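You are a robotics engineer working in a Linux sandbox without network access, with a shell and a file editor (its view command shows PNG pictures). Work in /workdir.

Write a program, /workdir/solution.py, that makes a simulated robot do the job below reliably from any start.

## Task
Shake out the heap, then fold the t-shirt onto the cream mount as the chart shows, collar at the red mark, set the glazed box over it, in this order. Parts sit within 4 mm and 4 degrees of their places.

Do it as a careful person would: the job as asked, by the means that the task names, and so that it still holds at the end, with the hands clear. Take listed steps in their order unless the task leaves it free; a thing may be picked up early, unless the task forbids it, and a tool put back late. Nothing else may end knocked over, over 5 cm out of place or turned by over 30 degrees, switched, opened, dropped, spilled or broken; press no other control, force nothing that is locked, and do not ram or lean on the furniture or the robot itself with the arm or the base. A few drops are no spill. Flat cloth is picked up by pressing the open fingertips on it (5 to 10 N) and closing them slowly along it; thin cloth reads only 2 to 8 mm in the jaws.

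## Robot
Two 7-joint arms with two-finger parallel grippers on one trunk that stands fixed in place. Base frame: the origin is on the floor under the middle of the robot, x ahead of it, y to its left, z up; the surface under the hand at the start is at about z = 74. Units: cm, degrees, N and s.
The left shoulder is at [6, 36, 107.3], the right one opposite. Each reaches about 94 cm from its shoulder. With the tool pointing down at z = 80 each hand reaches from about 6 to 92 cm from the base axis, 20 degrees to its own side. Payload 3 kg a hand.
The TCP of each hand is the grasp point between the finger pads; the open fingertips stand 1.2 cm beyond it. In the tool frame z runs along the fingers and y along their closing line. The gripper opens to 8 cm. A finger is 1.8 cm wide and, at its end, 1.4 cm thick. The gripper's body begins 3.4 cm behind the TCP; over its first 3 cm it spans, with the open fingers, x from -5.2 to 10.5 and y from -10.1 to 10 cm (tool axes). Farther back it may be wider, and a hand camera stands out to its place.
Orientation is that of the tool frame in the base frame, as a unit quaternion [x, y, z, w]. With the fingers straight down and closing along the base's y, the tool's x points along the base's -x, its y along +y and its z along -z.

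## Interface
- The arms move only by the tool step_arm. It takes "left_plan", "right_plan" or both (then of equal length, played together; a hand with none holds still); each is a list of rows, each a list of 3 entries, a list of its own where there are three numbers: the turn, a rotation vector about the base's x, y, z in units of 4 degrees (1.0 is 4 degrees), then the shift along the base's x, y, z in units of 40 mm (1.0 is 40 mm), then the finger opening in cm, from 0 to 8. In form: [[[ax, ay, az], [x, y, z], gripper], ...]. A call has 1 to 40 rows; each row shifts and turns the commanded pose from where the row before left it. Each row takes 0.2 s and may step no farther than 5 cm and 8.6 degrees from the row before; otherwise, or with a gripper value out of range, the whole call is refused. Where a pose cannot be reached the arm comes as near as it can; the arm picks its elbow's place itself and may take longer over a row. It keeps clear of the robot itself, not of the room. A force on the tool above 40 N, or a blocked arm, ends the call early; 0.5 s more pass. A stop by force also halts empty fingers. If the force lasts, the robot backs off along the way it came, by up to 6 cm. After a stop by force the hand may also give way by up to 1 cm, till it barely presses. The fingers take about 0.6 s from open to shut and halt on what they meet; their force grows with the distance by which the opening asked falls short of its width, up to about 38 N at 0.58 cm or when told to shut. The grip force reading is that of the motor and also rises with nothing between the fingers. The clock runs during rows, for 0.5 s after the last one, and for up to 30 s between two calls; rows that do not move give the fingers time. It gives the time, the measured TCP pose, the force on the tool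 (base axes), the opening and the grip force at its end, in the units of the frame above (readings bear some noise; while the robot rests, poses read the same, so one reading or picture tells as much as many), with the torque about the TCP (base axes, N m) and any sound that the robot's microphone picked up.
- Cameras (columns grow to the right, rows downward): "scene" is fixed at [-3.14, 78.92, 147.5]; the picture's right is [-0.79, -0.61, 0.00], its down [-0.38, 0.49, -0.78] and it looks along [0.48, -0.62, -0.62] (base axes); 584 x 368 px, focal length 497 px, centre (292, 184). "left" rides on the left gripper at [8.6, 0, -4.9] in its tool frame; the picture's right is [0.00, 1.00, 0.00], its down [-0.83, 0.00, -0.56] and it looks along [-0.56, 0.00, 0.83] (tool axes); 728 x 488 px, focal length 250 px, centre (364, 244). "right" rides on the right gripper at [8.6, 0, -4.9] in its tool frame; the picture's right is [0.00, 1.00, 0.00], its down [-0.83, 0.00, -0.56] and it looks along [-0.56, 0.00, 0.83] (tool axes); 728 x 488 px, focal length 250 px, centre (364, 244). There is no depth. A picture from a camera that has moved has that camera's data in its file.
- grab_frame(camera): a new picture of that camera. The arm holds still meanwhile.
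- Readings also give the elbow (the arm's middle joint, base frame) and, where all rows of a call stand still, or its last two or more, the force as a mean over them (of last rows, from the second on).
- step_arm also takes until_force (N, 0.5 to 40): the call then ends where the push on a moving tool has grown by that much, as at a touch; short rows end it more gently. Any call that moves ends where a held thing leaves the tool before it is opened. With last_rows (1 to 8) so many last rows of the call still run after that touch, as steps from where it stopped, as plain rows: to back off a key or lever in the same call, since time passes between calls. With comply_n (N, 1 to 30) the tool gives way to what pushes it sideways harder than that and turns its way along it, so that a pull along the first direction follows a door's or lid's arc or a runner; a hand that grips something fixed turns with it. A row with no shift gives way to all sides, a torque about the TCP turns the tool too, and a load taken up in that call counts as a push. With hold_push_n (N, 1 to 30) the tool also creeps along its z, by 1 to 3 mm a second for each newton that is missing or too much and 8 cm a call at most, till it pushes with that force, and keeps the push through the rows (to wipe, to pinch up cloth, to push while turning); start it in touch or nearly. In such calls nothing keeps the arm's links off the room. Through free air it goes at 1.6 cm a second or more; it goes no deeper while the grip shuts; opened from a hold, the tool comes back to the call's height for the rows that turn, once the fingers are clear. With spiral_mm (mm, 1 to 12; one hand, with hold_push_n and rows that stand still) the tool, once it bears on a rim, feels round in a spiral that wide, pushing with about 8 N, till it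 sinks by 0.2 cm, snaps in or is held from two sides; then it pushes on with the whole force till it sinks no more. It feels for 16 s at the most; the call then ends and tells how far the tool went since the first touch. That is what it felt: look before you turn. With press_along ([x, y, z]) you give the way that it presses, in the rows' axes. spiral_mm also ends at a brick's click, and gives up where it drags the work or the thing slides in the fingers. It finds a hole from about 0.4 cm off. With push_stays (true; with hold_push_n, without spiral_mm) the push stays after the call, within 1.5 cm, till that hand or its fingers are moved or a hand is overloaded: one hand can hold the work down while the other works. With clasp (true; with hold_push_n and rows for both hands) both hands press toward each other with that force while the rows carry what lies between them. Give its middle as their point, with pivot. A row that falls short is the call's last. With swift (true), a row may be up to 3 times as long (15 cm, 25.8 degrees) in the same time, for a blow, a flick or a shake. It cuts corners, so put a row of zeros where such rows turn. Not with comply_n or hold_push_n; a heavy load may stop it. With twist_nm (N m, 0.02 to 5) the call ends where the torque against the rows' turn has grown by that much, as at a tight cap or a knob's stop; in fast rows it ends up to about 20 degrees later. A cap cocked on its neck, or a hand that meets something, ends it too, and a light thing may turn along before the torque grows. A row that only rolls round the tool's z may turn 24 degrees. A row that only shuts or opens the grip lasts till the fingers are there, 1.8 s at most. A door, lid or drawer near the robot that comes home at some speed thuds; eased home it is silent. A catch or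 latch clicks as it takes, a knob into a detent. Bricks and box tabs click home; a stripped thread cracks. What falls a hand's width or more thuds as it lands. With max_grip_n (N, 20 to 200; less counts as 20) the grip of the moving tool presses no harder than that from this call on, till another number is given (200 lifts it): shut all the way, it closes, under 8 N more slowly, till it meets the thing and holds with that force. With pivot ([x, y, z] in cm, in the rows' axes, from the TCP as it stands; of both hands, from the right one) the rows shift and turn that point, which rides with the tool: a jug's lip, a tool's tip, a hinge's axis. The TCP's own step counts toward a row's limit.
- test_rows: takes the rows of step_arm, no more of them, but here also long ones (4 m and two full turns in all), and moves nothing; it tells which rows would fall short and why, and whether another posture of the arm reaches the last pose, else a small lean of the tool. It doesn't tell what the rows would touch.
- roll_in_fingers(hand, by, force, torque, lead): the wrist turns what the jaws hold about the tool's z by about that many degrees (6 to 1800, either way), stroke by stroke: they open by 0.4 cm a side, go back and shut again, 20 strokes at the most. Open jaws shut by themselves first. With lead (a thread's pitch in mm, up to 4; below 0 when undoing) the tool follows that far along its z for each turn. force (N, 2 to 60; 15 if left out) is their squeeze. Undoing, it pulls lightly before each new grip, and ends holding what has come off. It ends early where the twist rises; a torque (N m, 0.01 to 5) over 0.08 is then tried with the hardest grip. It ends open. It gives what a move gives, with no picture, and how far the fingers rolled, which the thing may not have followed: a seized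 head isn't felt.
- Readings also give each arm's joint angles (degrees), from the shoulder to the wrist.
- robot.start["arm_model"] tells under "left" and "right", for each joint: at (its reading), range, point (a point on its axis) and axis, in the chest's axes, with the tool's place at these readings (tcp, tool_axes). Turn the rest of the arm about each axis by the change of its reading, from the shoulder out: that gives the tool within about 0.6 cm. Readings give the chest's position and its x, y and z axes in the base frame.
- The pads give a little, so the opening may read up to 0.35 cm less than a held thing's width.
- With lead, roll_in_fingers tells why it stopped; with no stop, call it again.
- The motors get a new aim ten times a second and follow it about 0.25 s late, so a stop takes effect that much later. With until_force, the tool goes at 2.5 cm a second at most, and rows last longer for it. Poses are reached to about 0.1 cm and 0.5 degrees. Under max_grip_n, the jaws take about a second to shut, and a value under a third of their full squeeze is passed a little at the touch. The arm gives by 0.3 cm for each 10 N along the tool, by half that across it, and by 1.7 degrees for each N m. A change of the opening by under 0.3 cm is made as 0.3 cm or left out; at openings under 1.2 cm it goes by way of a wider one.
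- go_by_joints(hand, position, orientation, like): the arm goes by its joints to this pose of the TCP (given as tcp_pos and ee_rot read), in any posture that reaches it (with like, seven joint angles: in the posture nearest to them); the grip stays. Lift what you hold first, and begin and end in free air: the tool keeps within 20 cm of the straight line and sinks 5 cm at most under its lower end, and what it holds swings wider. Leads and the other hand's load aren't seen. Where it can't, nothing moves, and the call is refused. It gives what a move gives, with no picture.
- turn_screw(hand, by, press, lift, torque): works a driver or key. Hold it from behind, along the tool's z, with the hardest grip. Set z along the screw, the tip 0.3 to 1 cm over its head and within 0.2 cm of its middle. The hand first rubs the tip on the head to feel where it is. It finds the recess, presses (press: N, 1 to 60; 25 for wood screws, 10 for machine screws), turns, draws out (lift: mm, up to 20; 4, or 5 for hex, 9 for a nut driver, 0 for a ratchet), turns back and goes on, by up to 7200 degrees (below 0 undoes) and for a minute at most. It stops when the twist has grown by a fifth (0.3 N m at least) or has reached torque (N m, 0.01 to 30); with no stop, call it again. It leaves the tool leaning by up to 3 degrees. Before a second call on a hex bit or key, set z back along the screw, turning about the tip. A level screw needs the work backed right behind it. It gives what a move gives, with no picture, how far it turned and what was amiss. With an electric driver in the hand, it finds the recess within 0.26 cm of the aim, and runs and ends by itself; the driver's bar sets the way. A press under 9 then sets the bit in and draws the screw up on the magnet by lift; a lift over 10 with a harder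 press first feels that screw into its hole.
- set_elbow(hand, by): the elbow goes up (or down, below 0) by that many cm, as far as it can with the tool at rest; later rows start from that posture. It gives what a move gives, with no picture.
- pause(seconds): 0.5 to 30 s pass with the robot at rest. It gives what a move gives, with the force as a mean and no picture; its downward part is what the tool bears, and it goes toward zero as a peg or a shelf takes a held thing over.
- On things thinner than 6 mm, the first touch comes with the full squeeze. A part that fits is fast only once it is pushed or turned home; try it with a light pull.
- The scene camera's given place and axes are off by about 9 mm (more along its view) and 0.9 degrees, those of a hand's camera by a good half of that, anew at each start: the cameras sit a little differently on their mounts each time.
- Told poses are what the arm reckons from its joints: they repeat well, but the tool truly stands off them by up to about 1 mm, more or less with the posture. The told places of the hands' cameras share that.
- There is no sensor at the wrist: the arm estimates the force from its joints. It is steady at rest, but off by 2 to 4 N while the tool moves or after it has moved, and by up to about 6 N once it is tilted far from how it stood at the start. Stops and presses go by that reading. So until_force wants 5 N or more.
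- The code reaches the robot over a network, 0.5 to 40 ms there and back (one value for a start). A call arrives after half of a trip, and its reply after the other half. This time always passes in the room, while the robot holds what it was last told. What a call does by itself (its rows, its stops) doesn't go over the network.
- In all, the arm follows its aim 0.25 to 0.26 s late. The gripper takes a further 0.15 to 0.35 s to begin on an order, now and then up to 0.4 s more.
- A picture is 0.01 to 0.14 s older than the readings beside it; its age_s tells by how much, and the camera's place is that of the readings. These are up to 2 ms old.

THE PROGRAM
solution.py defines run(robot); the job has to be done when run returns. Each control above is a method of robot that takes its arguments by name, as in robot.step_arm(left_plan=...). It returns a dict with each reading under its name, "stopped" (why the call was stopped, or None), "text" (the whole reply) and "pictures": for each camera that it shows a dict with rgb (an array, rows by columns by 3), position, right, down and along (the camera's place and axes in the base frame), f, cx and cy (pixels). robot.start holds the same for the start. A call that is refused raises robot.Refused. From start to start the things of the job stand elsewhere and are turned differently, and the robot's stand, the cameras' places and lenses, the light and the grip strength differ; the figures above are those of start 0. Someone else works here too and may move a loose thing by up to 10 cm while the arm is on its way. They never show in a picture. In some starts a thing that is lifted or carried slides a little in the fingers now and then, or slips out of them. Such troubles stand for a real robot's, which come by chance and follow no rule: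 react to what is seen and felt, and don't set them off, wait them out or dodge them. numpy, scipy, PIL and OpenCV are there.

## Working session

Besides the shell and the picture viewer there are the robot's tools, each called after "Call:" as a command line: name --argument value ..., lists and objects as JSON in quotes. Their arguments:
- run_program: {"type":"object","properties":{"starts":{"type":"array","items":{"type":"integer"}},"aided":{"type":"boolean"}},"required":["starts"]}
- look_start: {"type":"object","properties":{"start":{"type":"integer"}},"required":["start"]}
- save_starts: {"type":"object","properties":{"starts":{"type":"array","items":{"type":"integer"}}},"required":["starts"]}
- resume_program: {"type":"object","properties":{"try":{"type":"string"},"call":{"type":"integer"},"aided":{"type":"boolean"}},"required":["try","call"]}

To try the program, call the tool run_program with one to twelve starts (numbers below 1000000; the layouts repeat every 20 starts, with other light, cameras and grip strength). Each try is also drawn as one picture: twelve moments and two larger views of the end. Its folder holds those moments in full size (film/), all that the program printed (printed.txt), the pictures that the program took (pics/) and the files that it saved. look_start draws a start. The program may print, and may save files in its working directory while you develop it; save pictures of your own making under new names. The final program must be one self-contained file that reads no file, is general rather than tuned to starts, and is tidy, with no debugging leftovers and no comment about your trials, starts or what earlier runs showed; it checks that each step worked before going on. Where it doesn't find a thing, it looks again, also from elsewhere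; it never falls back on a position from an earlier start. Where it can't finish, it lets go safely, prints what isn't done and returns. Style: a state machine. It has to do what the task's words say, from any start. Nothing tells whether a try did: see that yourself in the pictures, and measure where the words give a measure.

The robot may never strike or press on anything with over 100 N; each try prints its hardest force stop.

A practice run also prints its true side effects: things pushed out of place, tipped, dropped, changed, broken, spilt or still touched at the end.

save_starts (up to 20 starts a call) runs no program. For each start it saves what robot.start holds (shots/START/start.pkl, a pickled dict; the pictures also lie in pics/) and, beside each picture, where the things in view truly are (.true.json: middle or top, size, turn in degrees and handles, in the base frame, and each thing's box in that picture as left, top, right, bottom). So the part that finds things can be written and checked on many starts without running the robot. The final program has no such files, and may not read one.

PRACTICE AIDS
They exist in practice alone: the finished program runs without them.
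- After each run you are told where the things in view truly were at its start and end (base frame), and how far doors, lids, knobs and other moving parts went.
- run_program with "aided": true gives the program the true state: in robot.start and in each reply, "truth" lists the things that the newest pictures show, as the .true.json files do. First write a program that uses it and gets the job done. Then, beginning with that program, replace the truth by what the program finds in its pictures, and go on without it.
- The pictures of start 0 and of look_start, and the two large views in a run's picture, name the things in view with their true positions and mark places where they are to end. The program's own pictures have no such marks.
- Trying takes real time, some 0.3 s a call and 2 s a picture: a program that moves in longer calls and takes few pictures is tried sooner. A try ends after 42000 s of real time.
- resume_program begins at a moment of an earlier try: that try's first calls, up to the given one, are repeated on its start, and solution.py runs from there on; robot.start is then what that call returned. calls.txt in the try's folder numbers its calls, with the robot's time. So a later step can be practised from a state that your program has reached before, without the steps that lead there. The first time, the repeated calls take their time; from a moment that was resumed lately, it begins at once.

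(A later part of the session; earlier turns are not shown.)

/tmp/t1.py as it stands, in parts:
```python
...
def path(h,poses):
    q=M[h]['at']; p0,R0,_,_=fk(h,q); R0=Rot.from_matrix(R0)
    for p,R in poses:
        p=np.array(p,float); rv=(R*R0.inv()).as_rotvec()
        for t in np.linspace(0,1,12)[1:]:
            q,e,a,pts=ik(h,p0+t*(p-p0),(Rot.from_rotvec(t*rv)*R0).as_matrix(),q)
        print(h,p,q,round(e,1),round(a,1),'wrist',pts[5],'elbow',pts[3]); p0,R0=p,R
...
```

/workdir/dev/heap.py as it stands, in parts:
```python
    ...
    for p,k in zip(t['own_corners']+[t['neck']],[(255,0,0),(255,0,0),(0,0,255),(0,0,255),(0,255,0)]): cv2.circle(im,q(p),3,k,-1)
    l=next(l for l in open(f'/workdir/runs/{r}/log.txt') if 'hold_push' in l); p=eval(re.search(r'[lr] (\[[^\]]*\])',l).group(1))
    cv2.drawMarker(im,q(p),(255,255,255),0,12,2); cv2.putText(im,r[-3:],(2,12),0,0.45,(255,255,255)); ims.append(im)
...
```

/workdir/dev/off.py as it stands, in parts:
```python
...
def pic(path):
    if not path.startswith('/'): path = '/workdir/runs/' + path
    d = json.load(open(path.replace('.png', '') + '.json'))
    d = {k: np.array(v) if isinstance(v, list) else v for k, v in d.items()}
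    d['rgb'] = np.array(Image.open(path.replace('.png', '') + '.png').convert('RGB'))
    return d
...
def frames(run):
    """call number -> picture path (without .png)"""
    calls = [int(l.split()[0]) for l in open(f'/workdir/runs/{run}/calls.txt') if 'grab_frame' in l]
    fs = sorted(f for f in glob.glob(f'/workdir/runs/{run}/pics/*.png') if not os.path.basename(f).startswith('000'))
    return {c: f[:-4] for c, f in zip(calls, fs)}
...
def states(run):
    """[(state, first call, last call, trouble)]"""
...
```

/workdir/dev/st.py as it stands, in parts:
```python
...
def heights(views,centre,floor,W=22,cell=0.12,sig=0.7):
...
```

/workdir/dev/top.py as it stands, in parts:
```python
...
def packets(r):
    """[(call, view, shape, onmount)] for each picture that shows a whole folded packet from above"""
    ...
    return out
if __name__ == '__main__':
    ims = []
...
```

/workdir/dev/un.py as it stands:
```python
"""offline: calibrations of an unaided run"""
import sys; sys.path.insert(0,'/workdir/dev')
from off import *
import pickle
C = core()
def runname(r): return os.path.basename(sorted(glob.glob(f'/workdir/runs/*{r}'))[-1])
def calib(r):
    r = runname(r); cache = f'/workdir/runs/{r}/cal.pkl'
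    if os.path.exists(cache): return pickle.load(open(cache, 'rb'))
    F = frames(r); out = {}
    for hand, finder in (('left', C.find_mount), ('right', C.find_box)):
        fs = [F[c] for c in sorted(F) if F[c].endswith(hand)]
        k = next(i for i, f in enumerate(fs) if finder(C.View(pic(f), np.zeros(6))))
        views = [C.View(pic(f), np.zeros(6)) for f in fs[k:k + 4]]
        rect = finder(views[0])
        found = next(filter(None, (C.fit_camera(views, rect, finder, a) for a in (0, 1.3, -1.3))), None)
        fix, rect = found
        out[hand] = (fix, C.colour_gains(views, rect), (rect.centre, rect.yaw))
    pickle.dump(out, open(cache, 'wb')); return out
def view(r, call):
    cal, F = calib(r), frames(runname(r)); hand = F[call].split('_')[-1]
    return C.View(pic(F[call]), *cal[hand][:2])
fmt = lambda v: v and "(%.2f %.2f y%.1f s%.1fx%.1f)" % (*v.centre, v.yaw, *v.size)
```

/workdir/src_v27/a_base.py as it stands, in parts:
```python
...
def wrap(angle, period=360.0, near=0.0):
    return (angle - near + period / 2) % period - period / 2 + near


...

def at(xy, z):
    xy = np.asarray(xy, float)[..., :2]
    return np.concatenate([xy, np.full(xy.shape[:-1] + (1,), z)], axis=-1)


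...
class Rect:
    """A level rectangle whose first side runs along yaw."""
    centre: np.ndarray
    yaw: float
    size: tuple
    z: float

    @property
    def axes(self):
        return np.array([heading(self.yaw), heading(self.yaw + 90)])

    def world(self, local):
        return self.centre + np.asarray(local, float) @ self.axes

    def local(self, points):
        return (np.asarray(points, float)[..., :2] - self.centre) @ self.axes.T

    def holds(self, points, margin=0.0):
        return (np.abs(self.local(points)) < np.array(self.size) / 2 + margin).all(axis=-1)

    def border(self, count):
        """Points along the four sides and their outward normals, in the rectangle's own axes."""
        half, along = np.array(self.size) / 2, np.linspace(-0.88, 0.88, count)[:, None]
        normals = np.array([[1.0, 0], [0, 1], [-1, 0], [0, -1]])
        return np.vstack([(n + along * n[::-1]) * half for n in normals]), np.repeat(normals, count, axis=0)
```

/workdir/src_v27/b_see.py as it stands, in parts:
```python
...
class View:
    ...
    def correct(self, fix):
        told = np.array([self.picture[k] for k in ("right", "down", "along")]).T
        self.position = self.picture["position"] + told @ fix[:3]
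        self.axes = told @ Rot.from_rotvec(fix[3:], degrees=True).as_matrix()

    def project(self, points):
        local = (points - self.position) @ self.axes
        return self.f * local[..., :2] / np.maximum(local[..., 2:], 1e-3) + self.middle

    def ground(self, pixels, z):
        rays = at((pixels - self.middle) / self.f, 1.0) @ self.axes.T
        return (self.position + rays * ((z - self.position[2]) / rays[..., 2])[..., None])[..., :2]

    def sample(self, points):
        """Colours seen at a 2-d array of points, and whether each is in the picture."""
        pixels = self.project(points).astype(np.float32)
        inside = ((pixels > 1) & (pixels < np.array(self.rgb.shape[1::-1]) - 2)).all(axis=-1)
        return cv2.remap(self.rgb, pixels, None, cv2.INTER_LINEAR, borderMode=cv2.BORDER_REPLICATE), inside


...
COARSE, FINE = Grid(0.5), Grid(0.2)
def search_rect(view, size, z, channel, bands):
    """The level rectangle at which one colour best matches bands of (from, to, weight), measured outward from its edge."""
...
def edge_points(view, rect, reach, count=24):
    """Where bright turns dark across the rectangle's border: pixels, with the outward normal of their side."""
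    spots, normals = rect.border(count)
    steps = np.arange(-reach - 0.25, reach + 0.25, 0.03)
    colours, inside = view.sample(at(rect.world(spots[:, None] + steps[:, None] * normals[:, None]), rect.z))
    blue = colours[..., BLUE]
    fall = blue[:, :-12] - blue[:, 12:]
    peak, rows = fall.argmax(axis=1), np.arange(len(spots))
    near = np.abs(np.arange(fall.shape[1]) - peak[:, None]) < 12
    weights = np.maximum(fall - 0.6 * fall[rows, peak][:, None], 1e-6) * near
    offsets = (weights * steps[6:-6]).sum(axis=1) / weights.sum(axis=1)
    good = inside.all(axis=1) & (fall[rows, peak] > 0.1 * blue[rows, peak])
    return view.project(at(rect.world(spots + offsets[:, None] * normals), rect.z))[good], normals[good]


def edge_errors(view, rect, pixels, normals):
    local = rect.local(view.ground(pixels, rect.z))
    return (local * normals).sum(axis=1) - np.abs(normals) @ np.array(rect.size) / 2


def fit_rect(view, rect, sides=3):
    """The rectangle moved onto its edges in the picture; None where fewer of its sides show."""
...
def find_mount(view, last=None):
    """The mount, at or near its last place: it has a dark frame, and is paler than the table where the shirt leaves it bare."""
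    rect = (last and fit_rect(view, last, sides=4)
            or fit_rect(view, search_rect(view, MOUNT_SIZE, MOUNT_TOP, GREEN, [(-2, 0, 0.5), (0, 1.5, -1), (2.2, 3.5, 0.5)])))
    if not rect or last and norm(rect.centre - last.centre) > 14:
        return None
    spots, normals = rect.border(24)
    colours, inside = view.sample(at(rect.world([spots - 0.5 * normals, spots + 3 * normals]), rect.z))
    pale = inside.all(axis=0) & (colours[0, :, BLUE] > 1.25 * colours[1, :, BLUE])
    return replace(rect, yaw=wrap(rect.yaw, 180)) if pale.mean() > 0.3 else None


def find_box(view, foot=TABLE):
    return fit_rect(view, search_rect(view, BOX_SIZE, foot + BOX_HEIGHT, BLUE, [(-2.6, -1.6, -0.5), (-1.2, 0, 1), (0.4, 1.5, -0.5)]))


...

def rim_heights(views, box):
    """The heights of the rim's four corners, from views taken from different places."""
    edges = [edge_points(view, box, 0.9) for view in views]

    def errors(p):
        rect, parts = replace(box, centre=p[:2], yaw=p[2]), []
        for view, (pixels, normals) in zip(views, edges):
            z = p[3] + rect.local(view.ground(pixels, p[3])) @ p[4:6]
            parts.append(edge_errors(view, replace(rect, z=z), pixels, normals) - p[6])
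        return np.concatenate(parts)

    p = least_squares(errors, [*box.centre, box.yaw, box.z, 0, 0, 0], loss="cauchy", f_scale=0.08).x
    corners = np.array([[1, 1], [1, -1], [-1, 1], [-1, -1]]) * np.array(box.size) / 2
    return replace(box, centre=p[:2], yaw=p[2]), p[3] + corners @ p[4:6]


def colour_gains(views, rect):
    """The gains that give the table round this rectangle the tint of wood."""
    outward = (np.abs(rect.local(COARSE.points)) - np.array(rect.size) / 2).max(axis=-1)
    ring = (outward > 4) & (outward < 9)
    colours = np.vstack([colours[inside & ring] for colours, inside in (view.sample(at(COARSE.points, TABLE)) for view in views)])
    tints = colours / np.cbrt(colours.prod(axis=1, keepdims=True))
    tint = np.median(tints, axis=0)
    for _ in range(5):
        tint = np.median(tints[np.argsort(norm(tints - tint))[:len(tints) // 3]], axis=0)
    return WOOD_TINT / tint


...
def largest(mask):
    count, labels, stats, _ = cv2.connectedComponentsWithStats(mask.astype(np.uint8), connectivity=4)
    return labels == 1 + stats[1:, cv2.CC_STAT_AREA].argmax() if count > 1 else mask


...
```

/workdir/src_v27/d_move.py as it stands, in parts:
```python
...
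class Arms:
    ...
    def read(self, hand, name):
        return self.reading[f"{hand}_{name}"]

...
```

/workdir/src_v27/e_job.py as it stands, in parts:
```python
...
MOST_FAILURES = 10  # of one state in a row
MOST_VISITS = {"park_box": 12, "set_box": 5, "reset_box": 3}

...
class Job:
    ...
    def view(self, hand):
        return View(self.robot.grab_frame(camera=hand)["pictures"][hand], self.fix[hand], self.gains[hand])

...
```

View /workdir/pics/t.png

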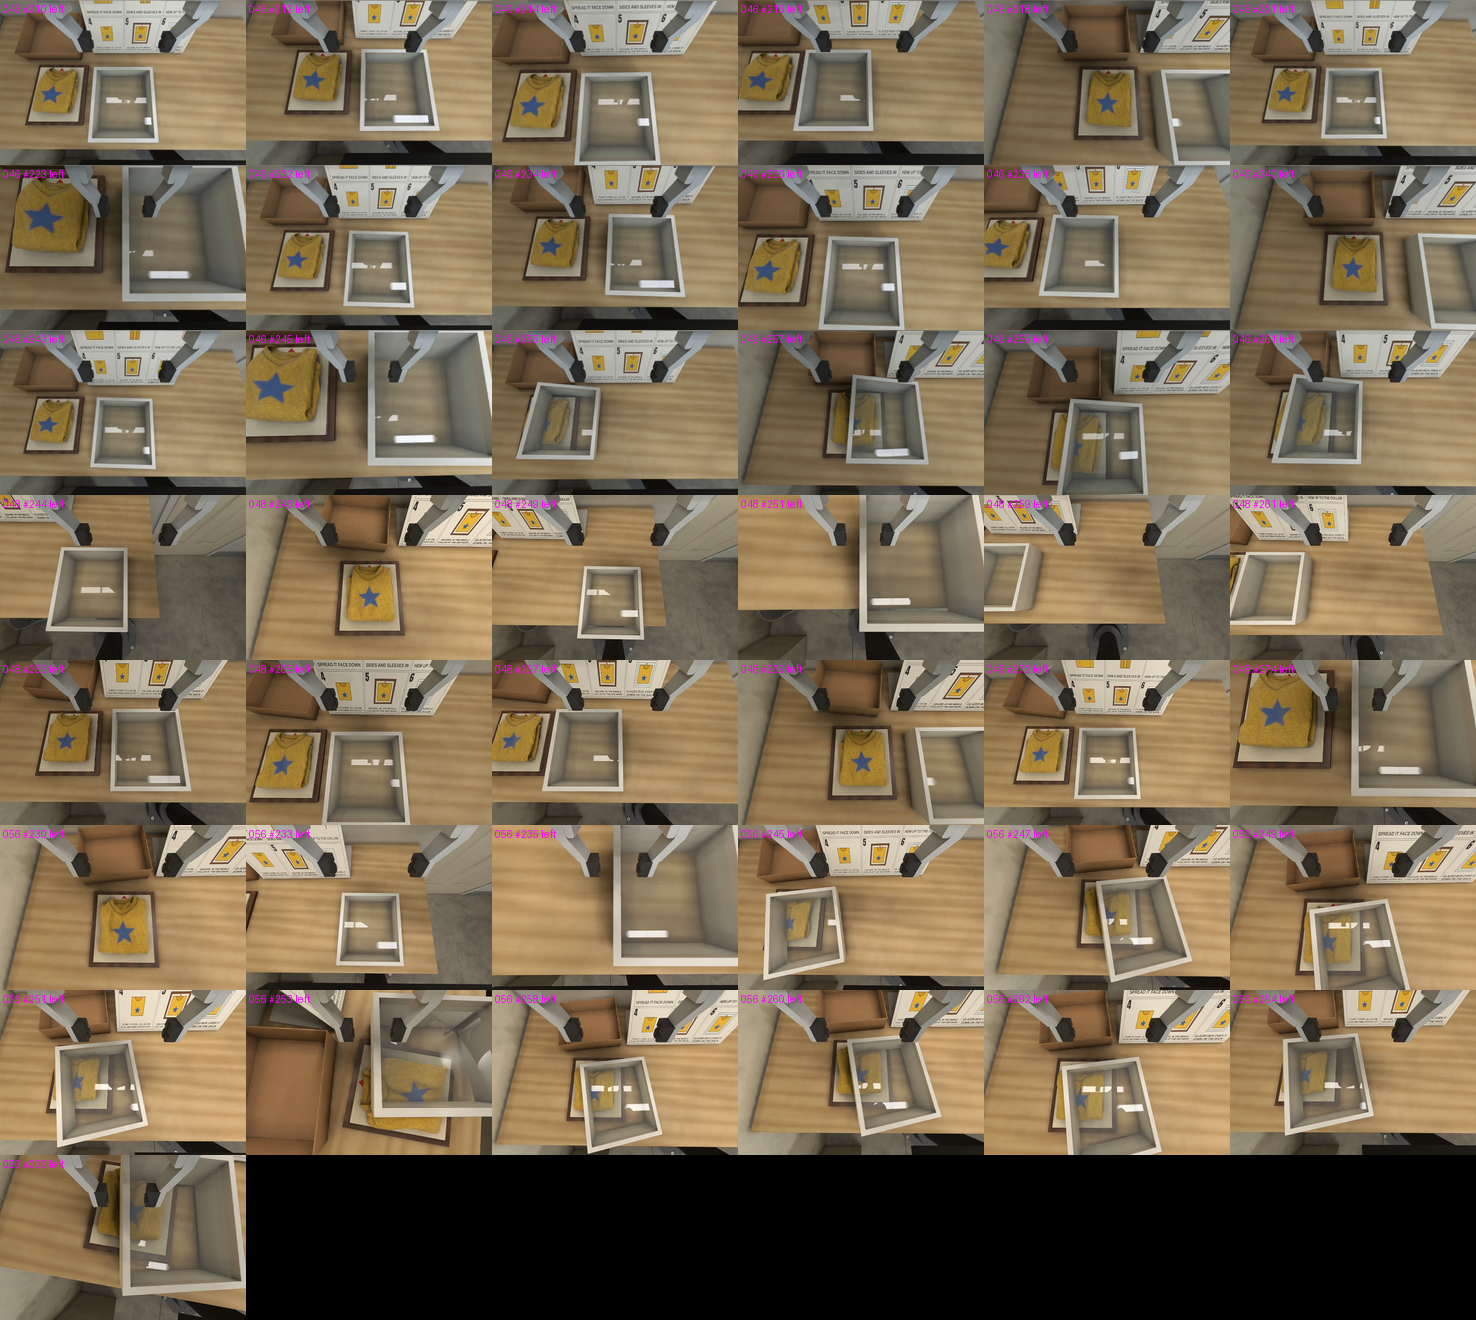

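```bash
cd /workdir; cat dev/exp_b2.py | head -70; ls runs | grep -v mock | cut -c1-3 | uniq -c | tr '\n' ' '; for r in runs/02[0-4]*; do [ -f $r/log.txt ] && grep -h "left the tool" $r/printed.txt | sed "s|^|$(basename $r) |" | cut -c1-140; done
```

```text
class Dev(Job):
    def shake_out(self):
        m = np.array(truth("cream")["centre"])
        say(self, "mount err", (self.mount.centre - m[:2]).round(2), round(self.mount.yaw, 2), "box err", (self.box.centre - truth("glazed")["centre"][:2]).round(2), "fix", self.fix["left"].round(1), self.fix["right"].round(1))
        say(self, "table", self.front - m[0], self.right - m[1], round(self.back - m[0], 1), "far", round(self.far - m[0], 1), "true", round(truth("chart")["centre"][0] - 9.65 - m[0], 1), "box", (self.box.centre - m[:2]).round(1))
        a, hc = self.arms, truth("shirt")["centre"]
        if START in (0, 1):
            y, yaw = (11.3, 90) if START == 0 else (17, 45)
            P = lambda x, z: {h: pose((x, SIDE[h] * y), z, -yaw * SIDE[h]) for h in HANDS}
            self.travel(P(44, 88), gap=4).play()
            for x, z in [(x, 88) for x in np.arange(41, 24, -1.0)] + [(25, z) for z in (85, 82, 79, 82, 85, 88)] + [(x, 88) for x in np.arange(26.5, 52, 1.5)]:
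                t = a.reading["time"]
                a.line(P(x, z)).play()
                self.robot.log.write("SW %.1f %.0f dt %.2f %s %s\n" % (x, z, a.reading["time"] - t, np.round(a.read("left", "joint angles")).astype(int).tolist(), np.round(a.read("right", "joint angles")).astype(int).tolist()))
            self.travel({"right": pose((40, -20), 105, 0)}).play()
        self.travel({"left": pose(hc, 90, 0)}, gap=6).line({"left": pose(hc, 77.5, 0)}, step=4).still(["left"], gap=0)
        a.line({"left": pose(hc, 108, 0)}).line({"left": pose(m[:2] + (0, 5), 108, 0)}).line({"left": pose((min(m[0] + 28, 72), m[1] + 8), 105, 0)}).line({"left": pose((min(m[0] + 28, 72), m[1] + 8), 87, 0)}).still(["left"], gap=6)
        a.line({"left": pose(m[:2] + (10, 0), 108, 0)}).play()
        return self.fetch_box


def run(robot):
    job = Dev(Spy(robot))
    state, troubles = job.survey, 0
    while state:
        try:
            name, state = state.__name__, state()
            say(job, name, "done")
        except Trouble as e:
            say(job, "TROUBLE", state.__name__, e, hands_line(job.arms))
            troubles += 1
            if troubles > 3 or "no longer" not in str(e):
                job.view("left"); job.view("right")
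                return
      1 002       1 003       6 004       5 005      12 006       1 007       1 008      12 009      12 010       9 011       6 012       9 013       8 014      12 015      11 016       3 017      12 018       3 019      12 020       3 021      12 022       2 023      12 024      12 025      12 026      12 027 020_start493 t=285 w=3912 #138 TROUBLE fold_top: stopped in row 5 (left hand): the held thing left the tool; the commanded pose is now the m
020_start493 sh sh t=419 w=5780 #194 TROUBLE spread: stopped in row 4 (right hand): the held thing left the tool; the commanded pose is now 
020_start493 t=747 w=8917 #344 TROUBLE fold_top: stopped in row 6 (left hand): the held thing left the tool; the commanded pose is now the m
020_start521 sh sh t=109 w=1718 #62 TROUBLE spread: stopped in row 4 (right hand): the held thing left the tool; the commanded pose is now t
020_start615 t=427 w=5525 #199 TROUBLE fold_top: stopped in row 7 (left hand): the held thing left the tool; the commanded pose is now the m
024_start903 t=488 w=6946 #221 TROUBLE set_box: stopped in row 23 (left hand): the held thing left the tool; the commanded pose is now the m
```

```bash
cd /workdir/dev; python3 - <<'E'
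from off import *
for r in sorted(os.listdir('/workdir/runs')):
    if r[:3] >= '015' and r[0]=='0' and os.path.exists(f'/workdir/runs/{r}/log.txt'):
        S=[s for s in states(r) if s[0] in('set_box','reset_box')]
        if not S: continue
        L={int(l.split()[0]):l for l in open(f'/workdir/runs/{r}/log.txt') if l[0].isdigit()}
        for s in S:
            out=[]
            for c in range(s[1],s[2]+1):
                m=re.search(r"n=(\d+).* l \[.*?\] F(\[.*?\]) M(\[.*?\]) g([\d.]+)/(\d+)",L.get(c,''))
                if m and float(m.group(4))<2: out.append('n%s g%s/%s'%(m.group(1),m.group(4),m.group(5))+(' F'+m.group(2)+'M'+m.group(3) if m.group(1)=='40' else ''))
            print(r[:3],r[9:],s[0][:3],' '.join(out).replace(', ',','),s[3])
E
```

```text
015 127 set n7 g1.18/35 n20 g1.18/35 n14 g1.18/35 n17 g1.18/36 n17 g1.18/35 n27 g1.18/35 
018 202 set n7 g1.19/35 n20 g1.17/36 n14 g1.17/36 n17 g1.17/36 n17 g1.15/36 n27 g1.17/36 
018 223 set n7 g1.19/19 n20 g1.19/20 n14 g1.20/20 n17 g1.19/21 n17 g1.19/20 n27 g1.19/21 
018 374 set n7 g1.19/44 n20 g1.19/45 n14 g1.19/45 n17 g1.19/44 n17 g1.19/45 n27 g1.19/45 
020 442 set n7 g0.00/21 the rim is not between the finge
020 442 set n7 g1.19/27 n23 g1.18/26 n40 g1.18/27 F[-1.0,3.7,12.0]M[0.21,-0.36,-0.3] n40 g1.19/27 F[-2.0,-6.3,20.9]M[0.14,-0.16,0.09] n1 g1.19/26 
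020 615 set n7 g1.21/22 n20 g1.21/22 n40 g1.21/22 F[-2.7,3.0,13.4]M[-0.24,0.03,-0.12] n40 g1.21/22 F[-6.9,-4.9,27.8]M[-0.01,-0.22,-0.04] n1 g1.21/22 
022 644 set n7 g1.17/33 n20 g1.17/33 n40 g1.20/33 F[-0.3,-0.8,-4.0]M[-0.18,-0.01,0.0] n40 g1.20/33 F[-5.9,-5.5,23.9]M[-0.11,0.03,0.14] n1 g1.17/33 
022 666 set n7 g1.17/42 n20 g1.17/42 n40 g1.17/42 F[0.4,-1.7,-1.5]M[-0.36,-0.02,0.44] n40 g1.17/42 F[-4.6,-3.0,20.5]M[-0.25,-0.03,0.1] n1 g1.17/41 
022 689 set n7 g1.19/36 n20 g1.19/36 n40 g1.19/36 F[-0.1,3.0,7.1]M[-0.22,-0.15,-0.14] n40 g1.16/36 F[-0.6,-1.4,-1.0]M[0.09,0.05,0.16] n40 g1.16/36 F[-0.3,2.1,-1.5]M[0.07,-0.09,-0.21] n40 g1.16/36 F[-0.9,-3.1,2.4]M[0.16,0.18,0.06] stopped in row 40 (left hand): t
022 689 set  the box is no longer where it wa
022 689 set n7 g1.19/36 n9 g1.19/36 n40 g1.19/36 F[-1.6,0.3,0.3]M[-0.08,-0.24,-0.21] n40 g1.19/36 F[-0.5,-1.5,-0.2]M[-0.02,-0.05,-0.18] n1 g1.19/36 
022 711 set n7 g1.18/41 n20 g1.16/41 n40 g1.16/42 F[-2.6,2.4,9.2]M[-0.03,0.22,0.11] n40 g1.18/41 F[-5.5,-6.3,22.3]M[0.13,-0.07,-0.12] n1 g1.18/41 
022 754 set n7 g1.19/32 n20 g1.19/31 n40 g1.19/31 F[-1.5,1.0,8.0]M[-0.22,-0.1,0.02] n40 g1.16/31 F[-6.5,-5.9,21.1]M[-0.1,-0.13,-0.02] n1 g1.16/31 
022 798 set n7 g1.20/22 n20 g1.17/23 n40 g1.17/23 F[-4.1,5.5,14.1]M[0.32,0.22,0.3] n40 g1.20/23 F[-4.8,-5.1,23.4]M[0.12,0.19,0.23] n1 g1.20/23 
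022 873 set n7 g1.20/26 n20 g1.20/26 n40 g1.20/26 F[-3.7,3.1,10.1]M[-0.18,-0.07,-0.09] n40 g1.18/26 F[-7.2,-4.2,21.3]M[0.06,0.0,0.0] n1 g1.18/26 
024 900 set n7 g1.19/26 n20 g1.19/26 n40 g1.19/26 F[-0.4,1.6,2.6]M[-0.38,-0.22,0.0] n35 g1.19/26 n7 g1.19/26 
024 901 set n7 g1.18/37 n20 g1.18/37 n40 g1.18/37 F[0.5,1.1,4.5]M[0.02,-0.07,0.05] n35 g1.18/38 n7 g1.18/37 
024 902 set n7 g1.19/20 n20 g1.19/20 n40 g1.19/20 F[-2.0,0.7,14.2]M[-0.05,-0.1,0.09] n35 g1.19/21 n7 g1.19/20 
024 903 set n7 g1.19/42 n20 g1.19/42 n40 g0.00/32 F[1.3,-1.4,0.1]M[-0.17,-0.25,0.15] stopped in row 23 (left hand): t
024 903 res n7 g1.19/42 n40 g1.15/42 F[0.6,-0.6,3.5]M[-0.24,-0.02,-0.05] n33 g1.15/42 n7 g1.15/42 
024 904 set n7 g1.18/34 n20 g1.18/34 n40 g1.20/34 F[0.9,-1.5,-2.9]M[-0.24,-0.05,-0.34] n35 g1.18/34 n7 g1.18/34 
024 905 set  the box is no longer where it wa
024 905 set n7 g1.18/34 n19 g1.18/34 n40 g1.18/34 F[-1.7,1.8,4.9]M[0.23,-0.08,-0.03] n35 g1.18/34 n7 g1.18/34 
024 907 set n7 g1.18/42 n20 g1.15/42 stopped in row 20 (left hand): t
024 907 set n7 g1.18/42 n6 g1.18/42 n40 g1.18/42 F[-2.3,-0.3,7.0]M[0.01,0.1,-0.41] n35 g1.18/42 n7 g1.18/42 
024 915 set n7 g1.18/34 n20 g1.18/34 n40 g1.18/34 F[-0.9,3.0,11.2]M[0.01,-0.05,-0.03] n35 g1.15/34 n7 g1.18/34 
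024 916 set n7 g1.19/30 n20 g1.17/30 n40 g1.17/30 F[-1.8,-8.2,-0.1]M[0.09,-0.71,-0.66] n35 g1.17/30 n7 g1.17/29 
```

```bash
cd /workdir/runs; grep -B3 -A3 "stopped in row 20" 024_start907/log.txt | cut -c1-420 | head -12; echo; for r in 024_start900 024_start901 024_start902 024_start904 024_start915 024_start916 022_start644 022_start666; do grep -A12 "STATE set_box" $r/log.txt | grep -E "n=(7|19|20) .* g1\.[12]" | cut -c1-190; done
```

```text
290 frame left [{'centre': [43.7, 59.1, 76.6], 'corners': [[36.6, 66.1, 76.2], [35.8, 51.7, 76.9], [53.8, 53.4, 75.6], [51.7, 66.6, 76.3]], 'top_z': 79.1, 'own_corners': [[49.3, 62.1, 76.4], [46.8, 53.4, 76.2], [46.4, 64.5, 77.9], [47.5, 55.2, 76.3]], 'lies_open': 0.3, 'neck': [53.6, 59.6, 75.7]}, {'centre': [40.9, -5.4, 77.5], 'yaw': 90.0, 'tilt': 0}]
291 t=583.4 w=7526 n=3 ['swift'] l [40.96, 4.99, 84.23] F[-1.5, 1.3, -1.6] M[0.01, -0.23, -0.05] g3.97/0 J[9, 16, 30, 138, -3, 36, 41] E4 
292 t=585.9 w=7531 n=7 [] l [40.96, 4.97, 81.37] F[-1.4, -0.7, 0.4] M[0.06, 0.06, -0.15] g1.18/42 J[11, 21, 27, 138, -6, 32, 43] E5 
293 t=590.5 w=7547 n=20 [] l [41.12, 41.9, 81.8] F[1.2, 1.8, -3.3] M[0.01, 0.21, -0.03] g1.15/42 J[-17, 6, 7, 158, -8, 27, -2] E1 ['stops so far: 1, the hardest at 40 N', 'stopped in row 20 (left hand): the force on the tool passed its limit at 40 N (the readings are from after the stop); the commanded pose is now the measured one']
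TROUBLE stopped in row 20 (left hand): the force on the tool passed its limit at 40 N (the readings are from after the stop); the commanded pose is now the measured one l [41.1, 41.9, 81.8, 0.2, 9.8, 1.3] F[1.2, 1.8, -3.3] g1.15/42 | r [43.0, -49.4, 105.9, 20.3, 0.1, -0.1] F[-0.6, 0.5, -1.3] g7.97/0
294 t=593.0 w=7554 n=6 [] l [41.06, 41.91, 87.98] F[0.5, 2.1, -0.3] M[-0.04, 0.12, -0.08] g3.46/0 J[-16, -6, 8, 158, -3, 38, -6] E-0 | r [42.98, -49.46, 108.41] F[-0.2, 0.5, 0.0] M[-0.17, 0.01, 0.0] g3.55/0 J[1, -29, -19, 144, -10, 64, -32] E6 ['stops so far: 1, the hardest at 40 N']
295 t=593.9 w=7556 n=2 [] r [42.97, -49.46, 108.41] F[-0.2, 0.5, -0.1] M[-0.18, 0.01, 0.01] g3.55/0 J[1, -29, -19, 144, -10, 64, -32] E6 ['stops so far: 1, the hardest at 40 N']
296 t=594.9 w=7558 n=2 [] l [41.07, 41.92, 88.06] F[0.4, 1.9, -0.5] M[-0.09, 0.13, -0.03] g3.46/0 J[-16, -7, 8, 158, -3, 38, -6] E-0 ['stops so far: 1, the hardest at 40 N']

203 t=422.1 w=6150 n=7 [] l [41.07, 4.94, 81.17] F[0.4, 0.3, 1.1] M[-0.1, -0.18, 0.07] g1.19/26 J[12, 21, 26, 138, -6, 32, 43] E5 
204 t=426.6 w=6168 n=20 [] l [41.04, 41.87, 81.53] F[-1.2, 2.0, 1.6] M[-0.2, -0.02, -0.15] g1.19/26 J[-16, 6, 7, 157, -6, 26, -4] E1 
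371 t=832.6 w=9917 n=7 [] l [40.96, 5.02, 81.3] F[1.1, 0.6, 1.3] M[-0.02, 0.29, -0.07] g1.18/37 J[11, 21, 27, 138, -6, 32, 43] E5 
372 t=837.2 w=9936 n=20 [] l [41.0, 41.9, 81.65] F[1.2, 2.8, 3.6] M[-0.18, 0.25, -0.01] g1.18/37 J[-18, 6, 8, 158, -7, 27, -3] E1 
181 t=353.0 w=4773 n=7 [] l [46.33, 9.78, 81.26] F[-0.2, 0.6, 2.0] M[-0.12, -0.23, 0.25] g1.19/20 J[8, 22, 22, 135, -6, 34, 35] E4 
182 t=357.5 w=4792 n=20 [] l [46.02, 46.88, 81.85] F[-6.3, 0.1, 11.5] M[0.08, -0.37, 0.05] g1.19/20 J[-19, 12, 4, 147, -8, 31, -8] E1 
192 t=388.4 w=5557 n=7 [] l [41.56, 4.82, 81.3] F[1.1, -1.7, 0.3] M[0.23, -0.07, -0.12] g1.18/34 J[11, 21, 27, 137, -6, 32, 42] E5 
193 t=392.9 w=5578 n=20 [] l [41.05, 41.91, 81.61] F[0.9, 2.0, 2.8] M[0.0, 0.33, 0.06] g1.18/34 J[-17, 6, 7, 157, -7, 27, -3] E1 
253 t=561.3 w=7525 n=7 [] l [41.64, 4.87, 81.26] F[0.5, 0.0, 1.1] M[0.21, -0.15, -0.09] g1.18/34 J[15, 21, 24, 137, -4, 32, 41] E4 
254 t=565.8 w=7539 n=20 [] l [41.06, 41.92, 81.62] F[0.0, 1.5, 5.7] M[0.01, 0.07, -0.18] g1.18/34 J[-13, 6, 4, 158, -7, 26, -3] E0 
167 t=327.7 w=4875 n=7 [] l [40.84, 14.81, 81.32] F[-2.8, -2.1, 0.5] M[0.21, -0.25, -0.27] g1.19/30 J[3, 13, 25, 149, -2, 28, 30] E3 
168 t=332.2 w=4895 n=20 [] l [41.02, 51.8, 81.8] F[-5.9, 1.4, 8.6] M[0.32, -0.18, -0.15] g1.17/30 J[-24, 9, 0, 152, -10, 28, -14] E0 
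363 t=773.3 w=10019 n=7 [] l [41.54, 4.97, 81.21] F[-0.1, 1.1, 1.6] M[-0.06, 0.23, 0.22] g1.17/33 J[12, 21, 26, 137, -6, 32, 42] E5 ['stops so far: 2']
364 t=777.8 w=10034 n=20 [] l [41.02, 41.9, 81.65] F[-2.4, 0.8, 6.7] M[0.09, -0.11, 0.11] g1.17/33 J[-16, 6, 7, 158, -7, 26, -4] E1 ['stops so far: 2']
215 t=440.4 w=7497 n=7 [] l [41.7, 4.36, 81.26] F[0.3, 1.7, 3.0] M[-0.31, 0.17, 0.14] g1.17/42 J[12, 22, 26, 136, -6, 33, 42] E5 
216 t=445.1 w=7516 n=20 [] l [41.05, 41.89, 81.6] F[-2.3, -0.3, 5.0] M[-0.14, -0.12, 0.17] g1.17/42 J[-16, 6, 7, 157, -7, 27, -3] E1 
```

```bash
cd /workdir/dev; cat > shift.py <<'E'
import sys; sys.path.insert(0,'/workdir/dev')
from top import *
from scipy.ndimage import binary_dilation, binary_fill_holes
for r in sys.argv[1:]:
    F = frames(runname(r)); m = calib(r)['left'][2]; mount = C.Rect(m[0], m[1], C.MOUNT_SIZE, C.MOUNT_TOP)
    P = packets(r); on=[p for p in P if p[3]]
    s = on[-1][2]; s0=[p[2] for p in on if p[0] < on[-1][0]]
    out=[]
    for c in sorted(F)[-3:]:
        v = view(r, c); col, _ = v.sample(C.at(C.FINE.points, s.z)); w = col[...,0]/col[...,2]; h = mount.holds(C.FINE.points)
        star = C.largest(h & (w < 0.8)); 
        bare = h & ~binary_dilation(s.mask, iterations=5); cloth = h & (w > (np.median(w[s.mask]) + np.median(w[bare]))/2)
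        cloth = binary_fill_holes(cv2.morphologyEx(cloth.astype(np.uint8), cv2.MORPH_CLOSE, np.ones((15,15),np.uint8)))
        out.append(np.r_[C.FINE.points[cloth].mean(0) - s.centre, C.FINE.points[star].mean(0) - s.star_centre])
    print(r, 'before: outline', mount.local(s.centre).round(2), 'star', mount.local(s.star_centre).round(2), 'shift outline, star', np.mean(out,0).round(2), flush=True)
E
timeout 570 python3 shift.py 1027 1035 1046 1056 1038 1047 1049 1054 1055 1057; python3 - <<'E'
import pickle
s=pickle.load(open('/workdir/shots/0/start.pkl','rb'))
print([j['range'] for j in s['arm_model']['left']['joints']] if 'joints' in s['arm_model']['left'] else s['arm_model']['left'])
E
```

```text
1027 before: outline [ 0.6  -0.07] star [-1.79  0.  ] shift outline, star [-0.37  0.26 -0.36  0.23]
1035 before: outline [ 0.73 -0.13] star [-1.73  0.35] shift outline, star [ 0.31 -0.06  0.75 -0.21]
1046 before: outline [ 0.65 -0.41] star [-1.1   0.51] shift outline, star [0.04 0.55 0.26 0.22]
1056 before: outline [0.4  0.15] star [-2.1   0.21] shift outline, star [-0.21  0.5  -0.39  0.58]
1038 before: outline [0.59 0.  ] star [-0.99  0.39] shift outline, star [-0.02  0.09  0.12  0.05]
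1047 before: outline [0.61 0.1 ] star [-1.7   0.01] shift outline, star [-0.01  0.13  0.34  0.17]
1049 before: outline [ 0.58 -0.35] star [-1.08  0.67] shift outline, star [0.13 0.02 0.28 0.03]
1054 before: outline [ 0.58 -0.45] star [-1.41  0.75] shift outline, star [-0.01  0.1   0.1   0.07]
1055 before: outline [ 0.42 -0.44] star [-1.1   1.36] shift outline, star [-0.08  0.02 -0.   -0.06]
1057 before: outline [ 0.51 -0.35] star [-2.03  0.55] shift outline, star [-0.05 -0.13  0.07 -0.02]
{'at': [-25.72, -30.16, -0.41, 147.96, -0.31, 62.28, -25.99], 'range': [[-164.0, 164.0], [-99.0, 99.0], [-164.0, 164.0], [6.0, 174.0], [-164.0, 164.0], [-33.0, 179.0], [-209.0, 119.0]], 'point': [[6.0, 36.0, 0.0], [6.0, 36.0, 0.0], [-8.3, 29.11, 27.32], [-1.9, 32.26, 31.47], [32.08, 48.85, 20.85], [32.08, 48.85, 20.85], [39.97, 52.7, 10.14]], 'axis': [[0.0, 0.0, -1.0], [-0.434, 0.9009, 0.0], [0.4526, 0.218, -0.8647], [-0.4397, 0.8982, -0.0036], [-0.7952, -0.3874, 0.4665], [-0.4374, 0.8993, 0.0011], [0.0019, -0.0003, 1.0]], 'slides': [False, False, False, False, False, False, False], 'tcp': [39.95, 52.71, 0.14], 'tool_axes': [[-1.0, 0.0009, 0.0019], [0.0009, 1.0, 0.0003], [-0.0019, 0.0003, -1.0]]}
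```

```bash
cd /workdir; python3 - <<'E'
def sub(path, old, new):
    s = open(path).read(); assert s.count(old) == 1, (path, old, s.count(old)); open(path, 'w').write(s.replace(old, new))
sub('src/a_base.py', '''    """A level rectangle whose first side runs along yaw."""
    centre: np.ndarray
    yaw: float
    size: tuple
    z: float
''', '''    """A rectangle whose first side runs along yaw; slope is how it rises along its two sides."""
    centre: np.ndarray
    yaw: float
    size: tuple
    z: float
    slope: tuple = (0.0, 0.0)
''')
sub('src/a_base.py', '''def at(xy, z):
    xy = np.asarray(xy, float)[..., :2]
    return np.concatenate([xy, np.full(xy.shape[:-1] + (1,), z)], axis=-1)
''', '''def at(xy, z):
    xy = np.asarray(xy, float)[..., :2]
    return np.concatenate([xy, np.full(xy.shape[:-1], z)[..., None]], axis=-1)
''')
sub('src/a_base.py', '''    def holds(self''', '''    def place(self, local):
        """Points of the rectangle's plane, with their heights."""
        return at(self.world(local), self.z + np.dot(local, self.slope))

    def holds(self''')
sub('src/b_see.py', '''    def ground(self, pixels, z):
        rays = at((pixels - self.middle) / self.f, 1.0) @ self.axes.T
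        return (self.position + rays * ((z - self.position[2]) / rays[..., 2])[..., None])[..., :2]
''', '''    def ground(self, pixels, rect):
        """Where the rays of these pixels meet the rectangle's plane, in its own axes."""
        rays, normal = at((pixels - self.middle) / self.f, 1.0) @ self.axes.T, at(-(rect.slope @ rect.axes), 1.0)
        return rect.local(self.position + rays * ((at(rect.centre, rect.z) - self.position) @ normal / (rays @ normal))[:, None])
''')
sub('src/b_see.py', '''view.sample(at(rect.world(spots[:, None] + steps[:, None] * normals[:, None]), rect.z))''', '''view.sample(rect.place(spots[:, None] + steps[:, None] * normals[:, None]))''')
sub('src/b_see.py', '''view.project(at(rect.world(spots + offsets[:, None] * normals), rect.z))[good]''', '''view.project(rect.place(spots + offsets[:, None] * normals))[good]''')
sub('src/b_see.py', '''    local = rect.local(view.ground(pixels, rect.z))
    return (local * normals).sum(axis=1) - np.abs''', '''    return (view.ground(pixels, rect) * normals).sum(axis=1) - np.abs''')
sub('src/b_see.py', '''view.sample(at(rect.world([spots - 0.5 * normals, spots + 3 * normals]), rect.z))''', '''view.sample(rect.place([spots - 0.5 * normals, spots + 3 * normals]))''')
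s = open('src/b_see.py').read()
a, b = s.index('def rim_heights'), s.index('def colour_gains')
s = s[:a] + '''def fit_rim(views, box):
    """The share of the box's rim that several views agree on, and the rim with the height and slope that they give it."""
    def placed(p):
        return replace(box, centre=p[:2], yaw=p[2], z=p[3], slope=p[4:6])

    def errors(p):
        return np.concatenate([edge_errors(view, placed(p), *edge) - p[6] for view, edge in zip(views, edges)] + [p[6:]])

    p = np.array([*box.centre, box.yaw, box.z, *box.slope, 0.0])
    for reach, scale in ((2.2, 0.4), (1.2, 0.15), (0.7, 0.08)):
        edges = [edge_points(view, placed(p), reach) for view in views]
        p = least_squares(errors, p, loss="cauchy", f_scale=scale, x_scale=[1, 1, 4, 1, 0.1, 0.1, 1]).x
    return (np.abs(errors(p)) < 0.15).sum() / (96 * len(views)), placed(p)


''' + s[b:]
open('src/b_see.py', 'w').write(s)
E
cd dev; cat > rim.py <<'E'
import sys; sys.path.insert(0,'/workdir/dev')
from un import *
from dataclasses import replace
def triples(r):
    F = frames(runname(r)); cs = sorted(F); m = calib(r)['left'][2][0]; out = []
    for i in range(len(cs) - 3):
        q = cs[i:i+4]
        if q[0] > 100 and np.all(np.diff(q) == 2) and all(F[c].endswith('left') for c in q):
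            z = [json.load(open(F[c] + '.json'))['position'][2] for c in q]
            if abs(z[0] - 110) < 2.5 and max(abs(np.array(z[1:]) - 105.9)) < 1: out.append(q)
    return out
if __name__ == '__main__':
  for r in sys.argv[1:]:
    m = calib(r)['left'][2][0]
    for q in triples(r):
        V = [view(r, c) for c in q]; t = time.time()
        g = C.search_rect(V[0], C.BOX_SIZE, C.BACK_TOP + 7, C.BLUE, [(-2.6, -1.6, -0.5), (-1.2, 0, 1), (0.4, 1.5, -0.5)])
        res = [C.fit_rim(V[1:], replace(g, yaw=C.wrap(g.yaw + d, 180), slope=(0, s))) for d in (0, 90) for s in (0, 0.15)]
        sh, b = max(res, key=lambda x: x[0])
        print(r, q[0], 'found', bool(C.find_box(V[0], C.BACK_TOP)), bool(C.fit_rect(V[0], g, 2)), ' '.join('%.2f' % x[0] for x in res), 'at %.2f %.2f y%.1f z%.2f' % (*(b.centre - m), b.yaw, b.z), 'tilt', np.degrees(np.arctan(b.slope)).round(1), 'foot %.2f' % (b.place((0, -10.9))[2] - 7), flush=True)
E
timeout 570 python3 rim.py 1027 1035 1039 1046 1048 1050 1056 1049 1054 1020 1008
```

```text
1027 233 found True True 0.86 0.86 0.09 0.08 at -4.29 -6.99 y11.6 z82.56 tilt [2.5 5.9] foot 74.43
1027 249 found True True 0.91 0.91 0.14 0.15 at -0.16 0.09 y0.1 z81.89 tilt [ 0.3 -0. ] foot 74.89
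1035 269 found True True 0.87 0.87 0.11 0.07 at 0.04 -0.80 y-1.3 z82.17 tilt [-0.1  1.4] foot 74.91
1035 285 found True True 0.87 0.87 0.12 0.09 at 0.15 0.24 y-1.0 z81.81 tilt [-0.1 -0.1] foot 74.83
1039 201 found True True 0.88 0.88 0.10 0.05 at 1.51 -67.84 y1.8 z81.03 tilt [-0.6  0.2] foot 73.99
1039 220 found True True 0.72 0.72 0.05 0.06 at 0.79 -33.27 y-1.3 z81.04 tilt [-0.7  0. ] foot 74.03
1039 242 found True True 0.78 0.79 0.11 0.04 at 0.06 0.08 y-1.4 z81.99 tilt [-0.6 -0.1] foot 75.00
1046 210 found True True 0.89 0.89 0.10 0.26 at -3.29 -26.72 y0.0 z81.06 tilt [-0.3 -0.3] foot 74.12
1046 232 found True True 0.88 0.88 0.10 0.09 at -2.90 -30.06 y-1.5 z80.94 tilt [-0.3 -0.3] foot 73.99
1046 255 found True True 0.86 0.86 0.50 0.09 at 0.80 -9.58 y-2.4 z82.27 tilt [-1.3  5.7] foot 74.19
1046 271 found True True 0.87 0.87 0.11 0.04 at -0.05 0.13 y-0.4 z81.84 tilt [-0.2 -0.3] foot 74.89
1048 238 found True True 0.52 0.52 0.91 0.91 at -10.26 -68.02 y-0.5 z80.94 tilt [-0.1 -0.2] foot 73.97
1048 261 found True True 0.88 0.88 0.08 0.09 at -2.95 -26.84 y0.3 z80.95 tilt [ 0.1 -0.1] foot 73.98
1048 283 found True True 0.88 0.88 0.11 0.08 at -0.07 0.30 y0.1 z81.91 tilt [ 0.1 -0.1] foot 74.94
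1050 214 found True True 0.80 0.80 0.07 0.09 at -4.08 -16.84 y5.5 z82.35 tilt [0.1 7.6] foot 73.89
1050 231 found True True 0.82 0.82 0.10 0.10 at -2.99 -16.97 y9.2 z82.14 tilt [-0.   7.5] foot 73.71
1050 248 found True True 0.85 0.85 0.09 0.10 at -2.20 -17.00 y13.0 z82.40 tilt [0.1 7.5] foot 73.97
1050 265 found True True 0.85 0.85 0.05 0.21 at -1.09 -17.35 y16.8 z82.47 tilt [0.1 7.5] foot 74.03
1056 245 found True True 0.09 0.09 0.87 0.87 at -3.59 -8.60 y9.6 z82.51 tilt [1.7 5.7] foot 74.42
1056 258 found True True 0.84 0.84 0.14 0.13 at -3.58 -8.60 y9.6 z82.46 tilt [1.8 5.7] foot 74.37
1056 274 found True True 0.86 0.86 0.12 0.03 at -0.27 0.17 y-0.2 z81.93 tilt [ 0.1 -0.1] foot 74.95
1049 218 found True True 0.86 0.86 0.19 0.12 at -0.00 0.09 y-0.1 z81.98 tilt [0.  0.1] foot 74.95
1054 206 found True True 0.85 0.85 0.11 0.11 at -0.03 0.04 y0.0 z81.90 tilt [ 0.1 -0.2] foot 74.93
1020 218 found True True 0.86 0.86 0.10 0.05 at -0.10 0.22 y-0.6 z81.82 tilt [-0.2 -0.2] foot 74.86
1008 266 found True True 0.86 0.86 0.11 0.07 at -0.04 0.37 y-0.1 z81.82 tilt [-0.  -0.4] foot 74.89
```

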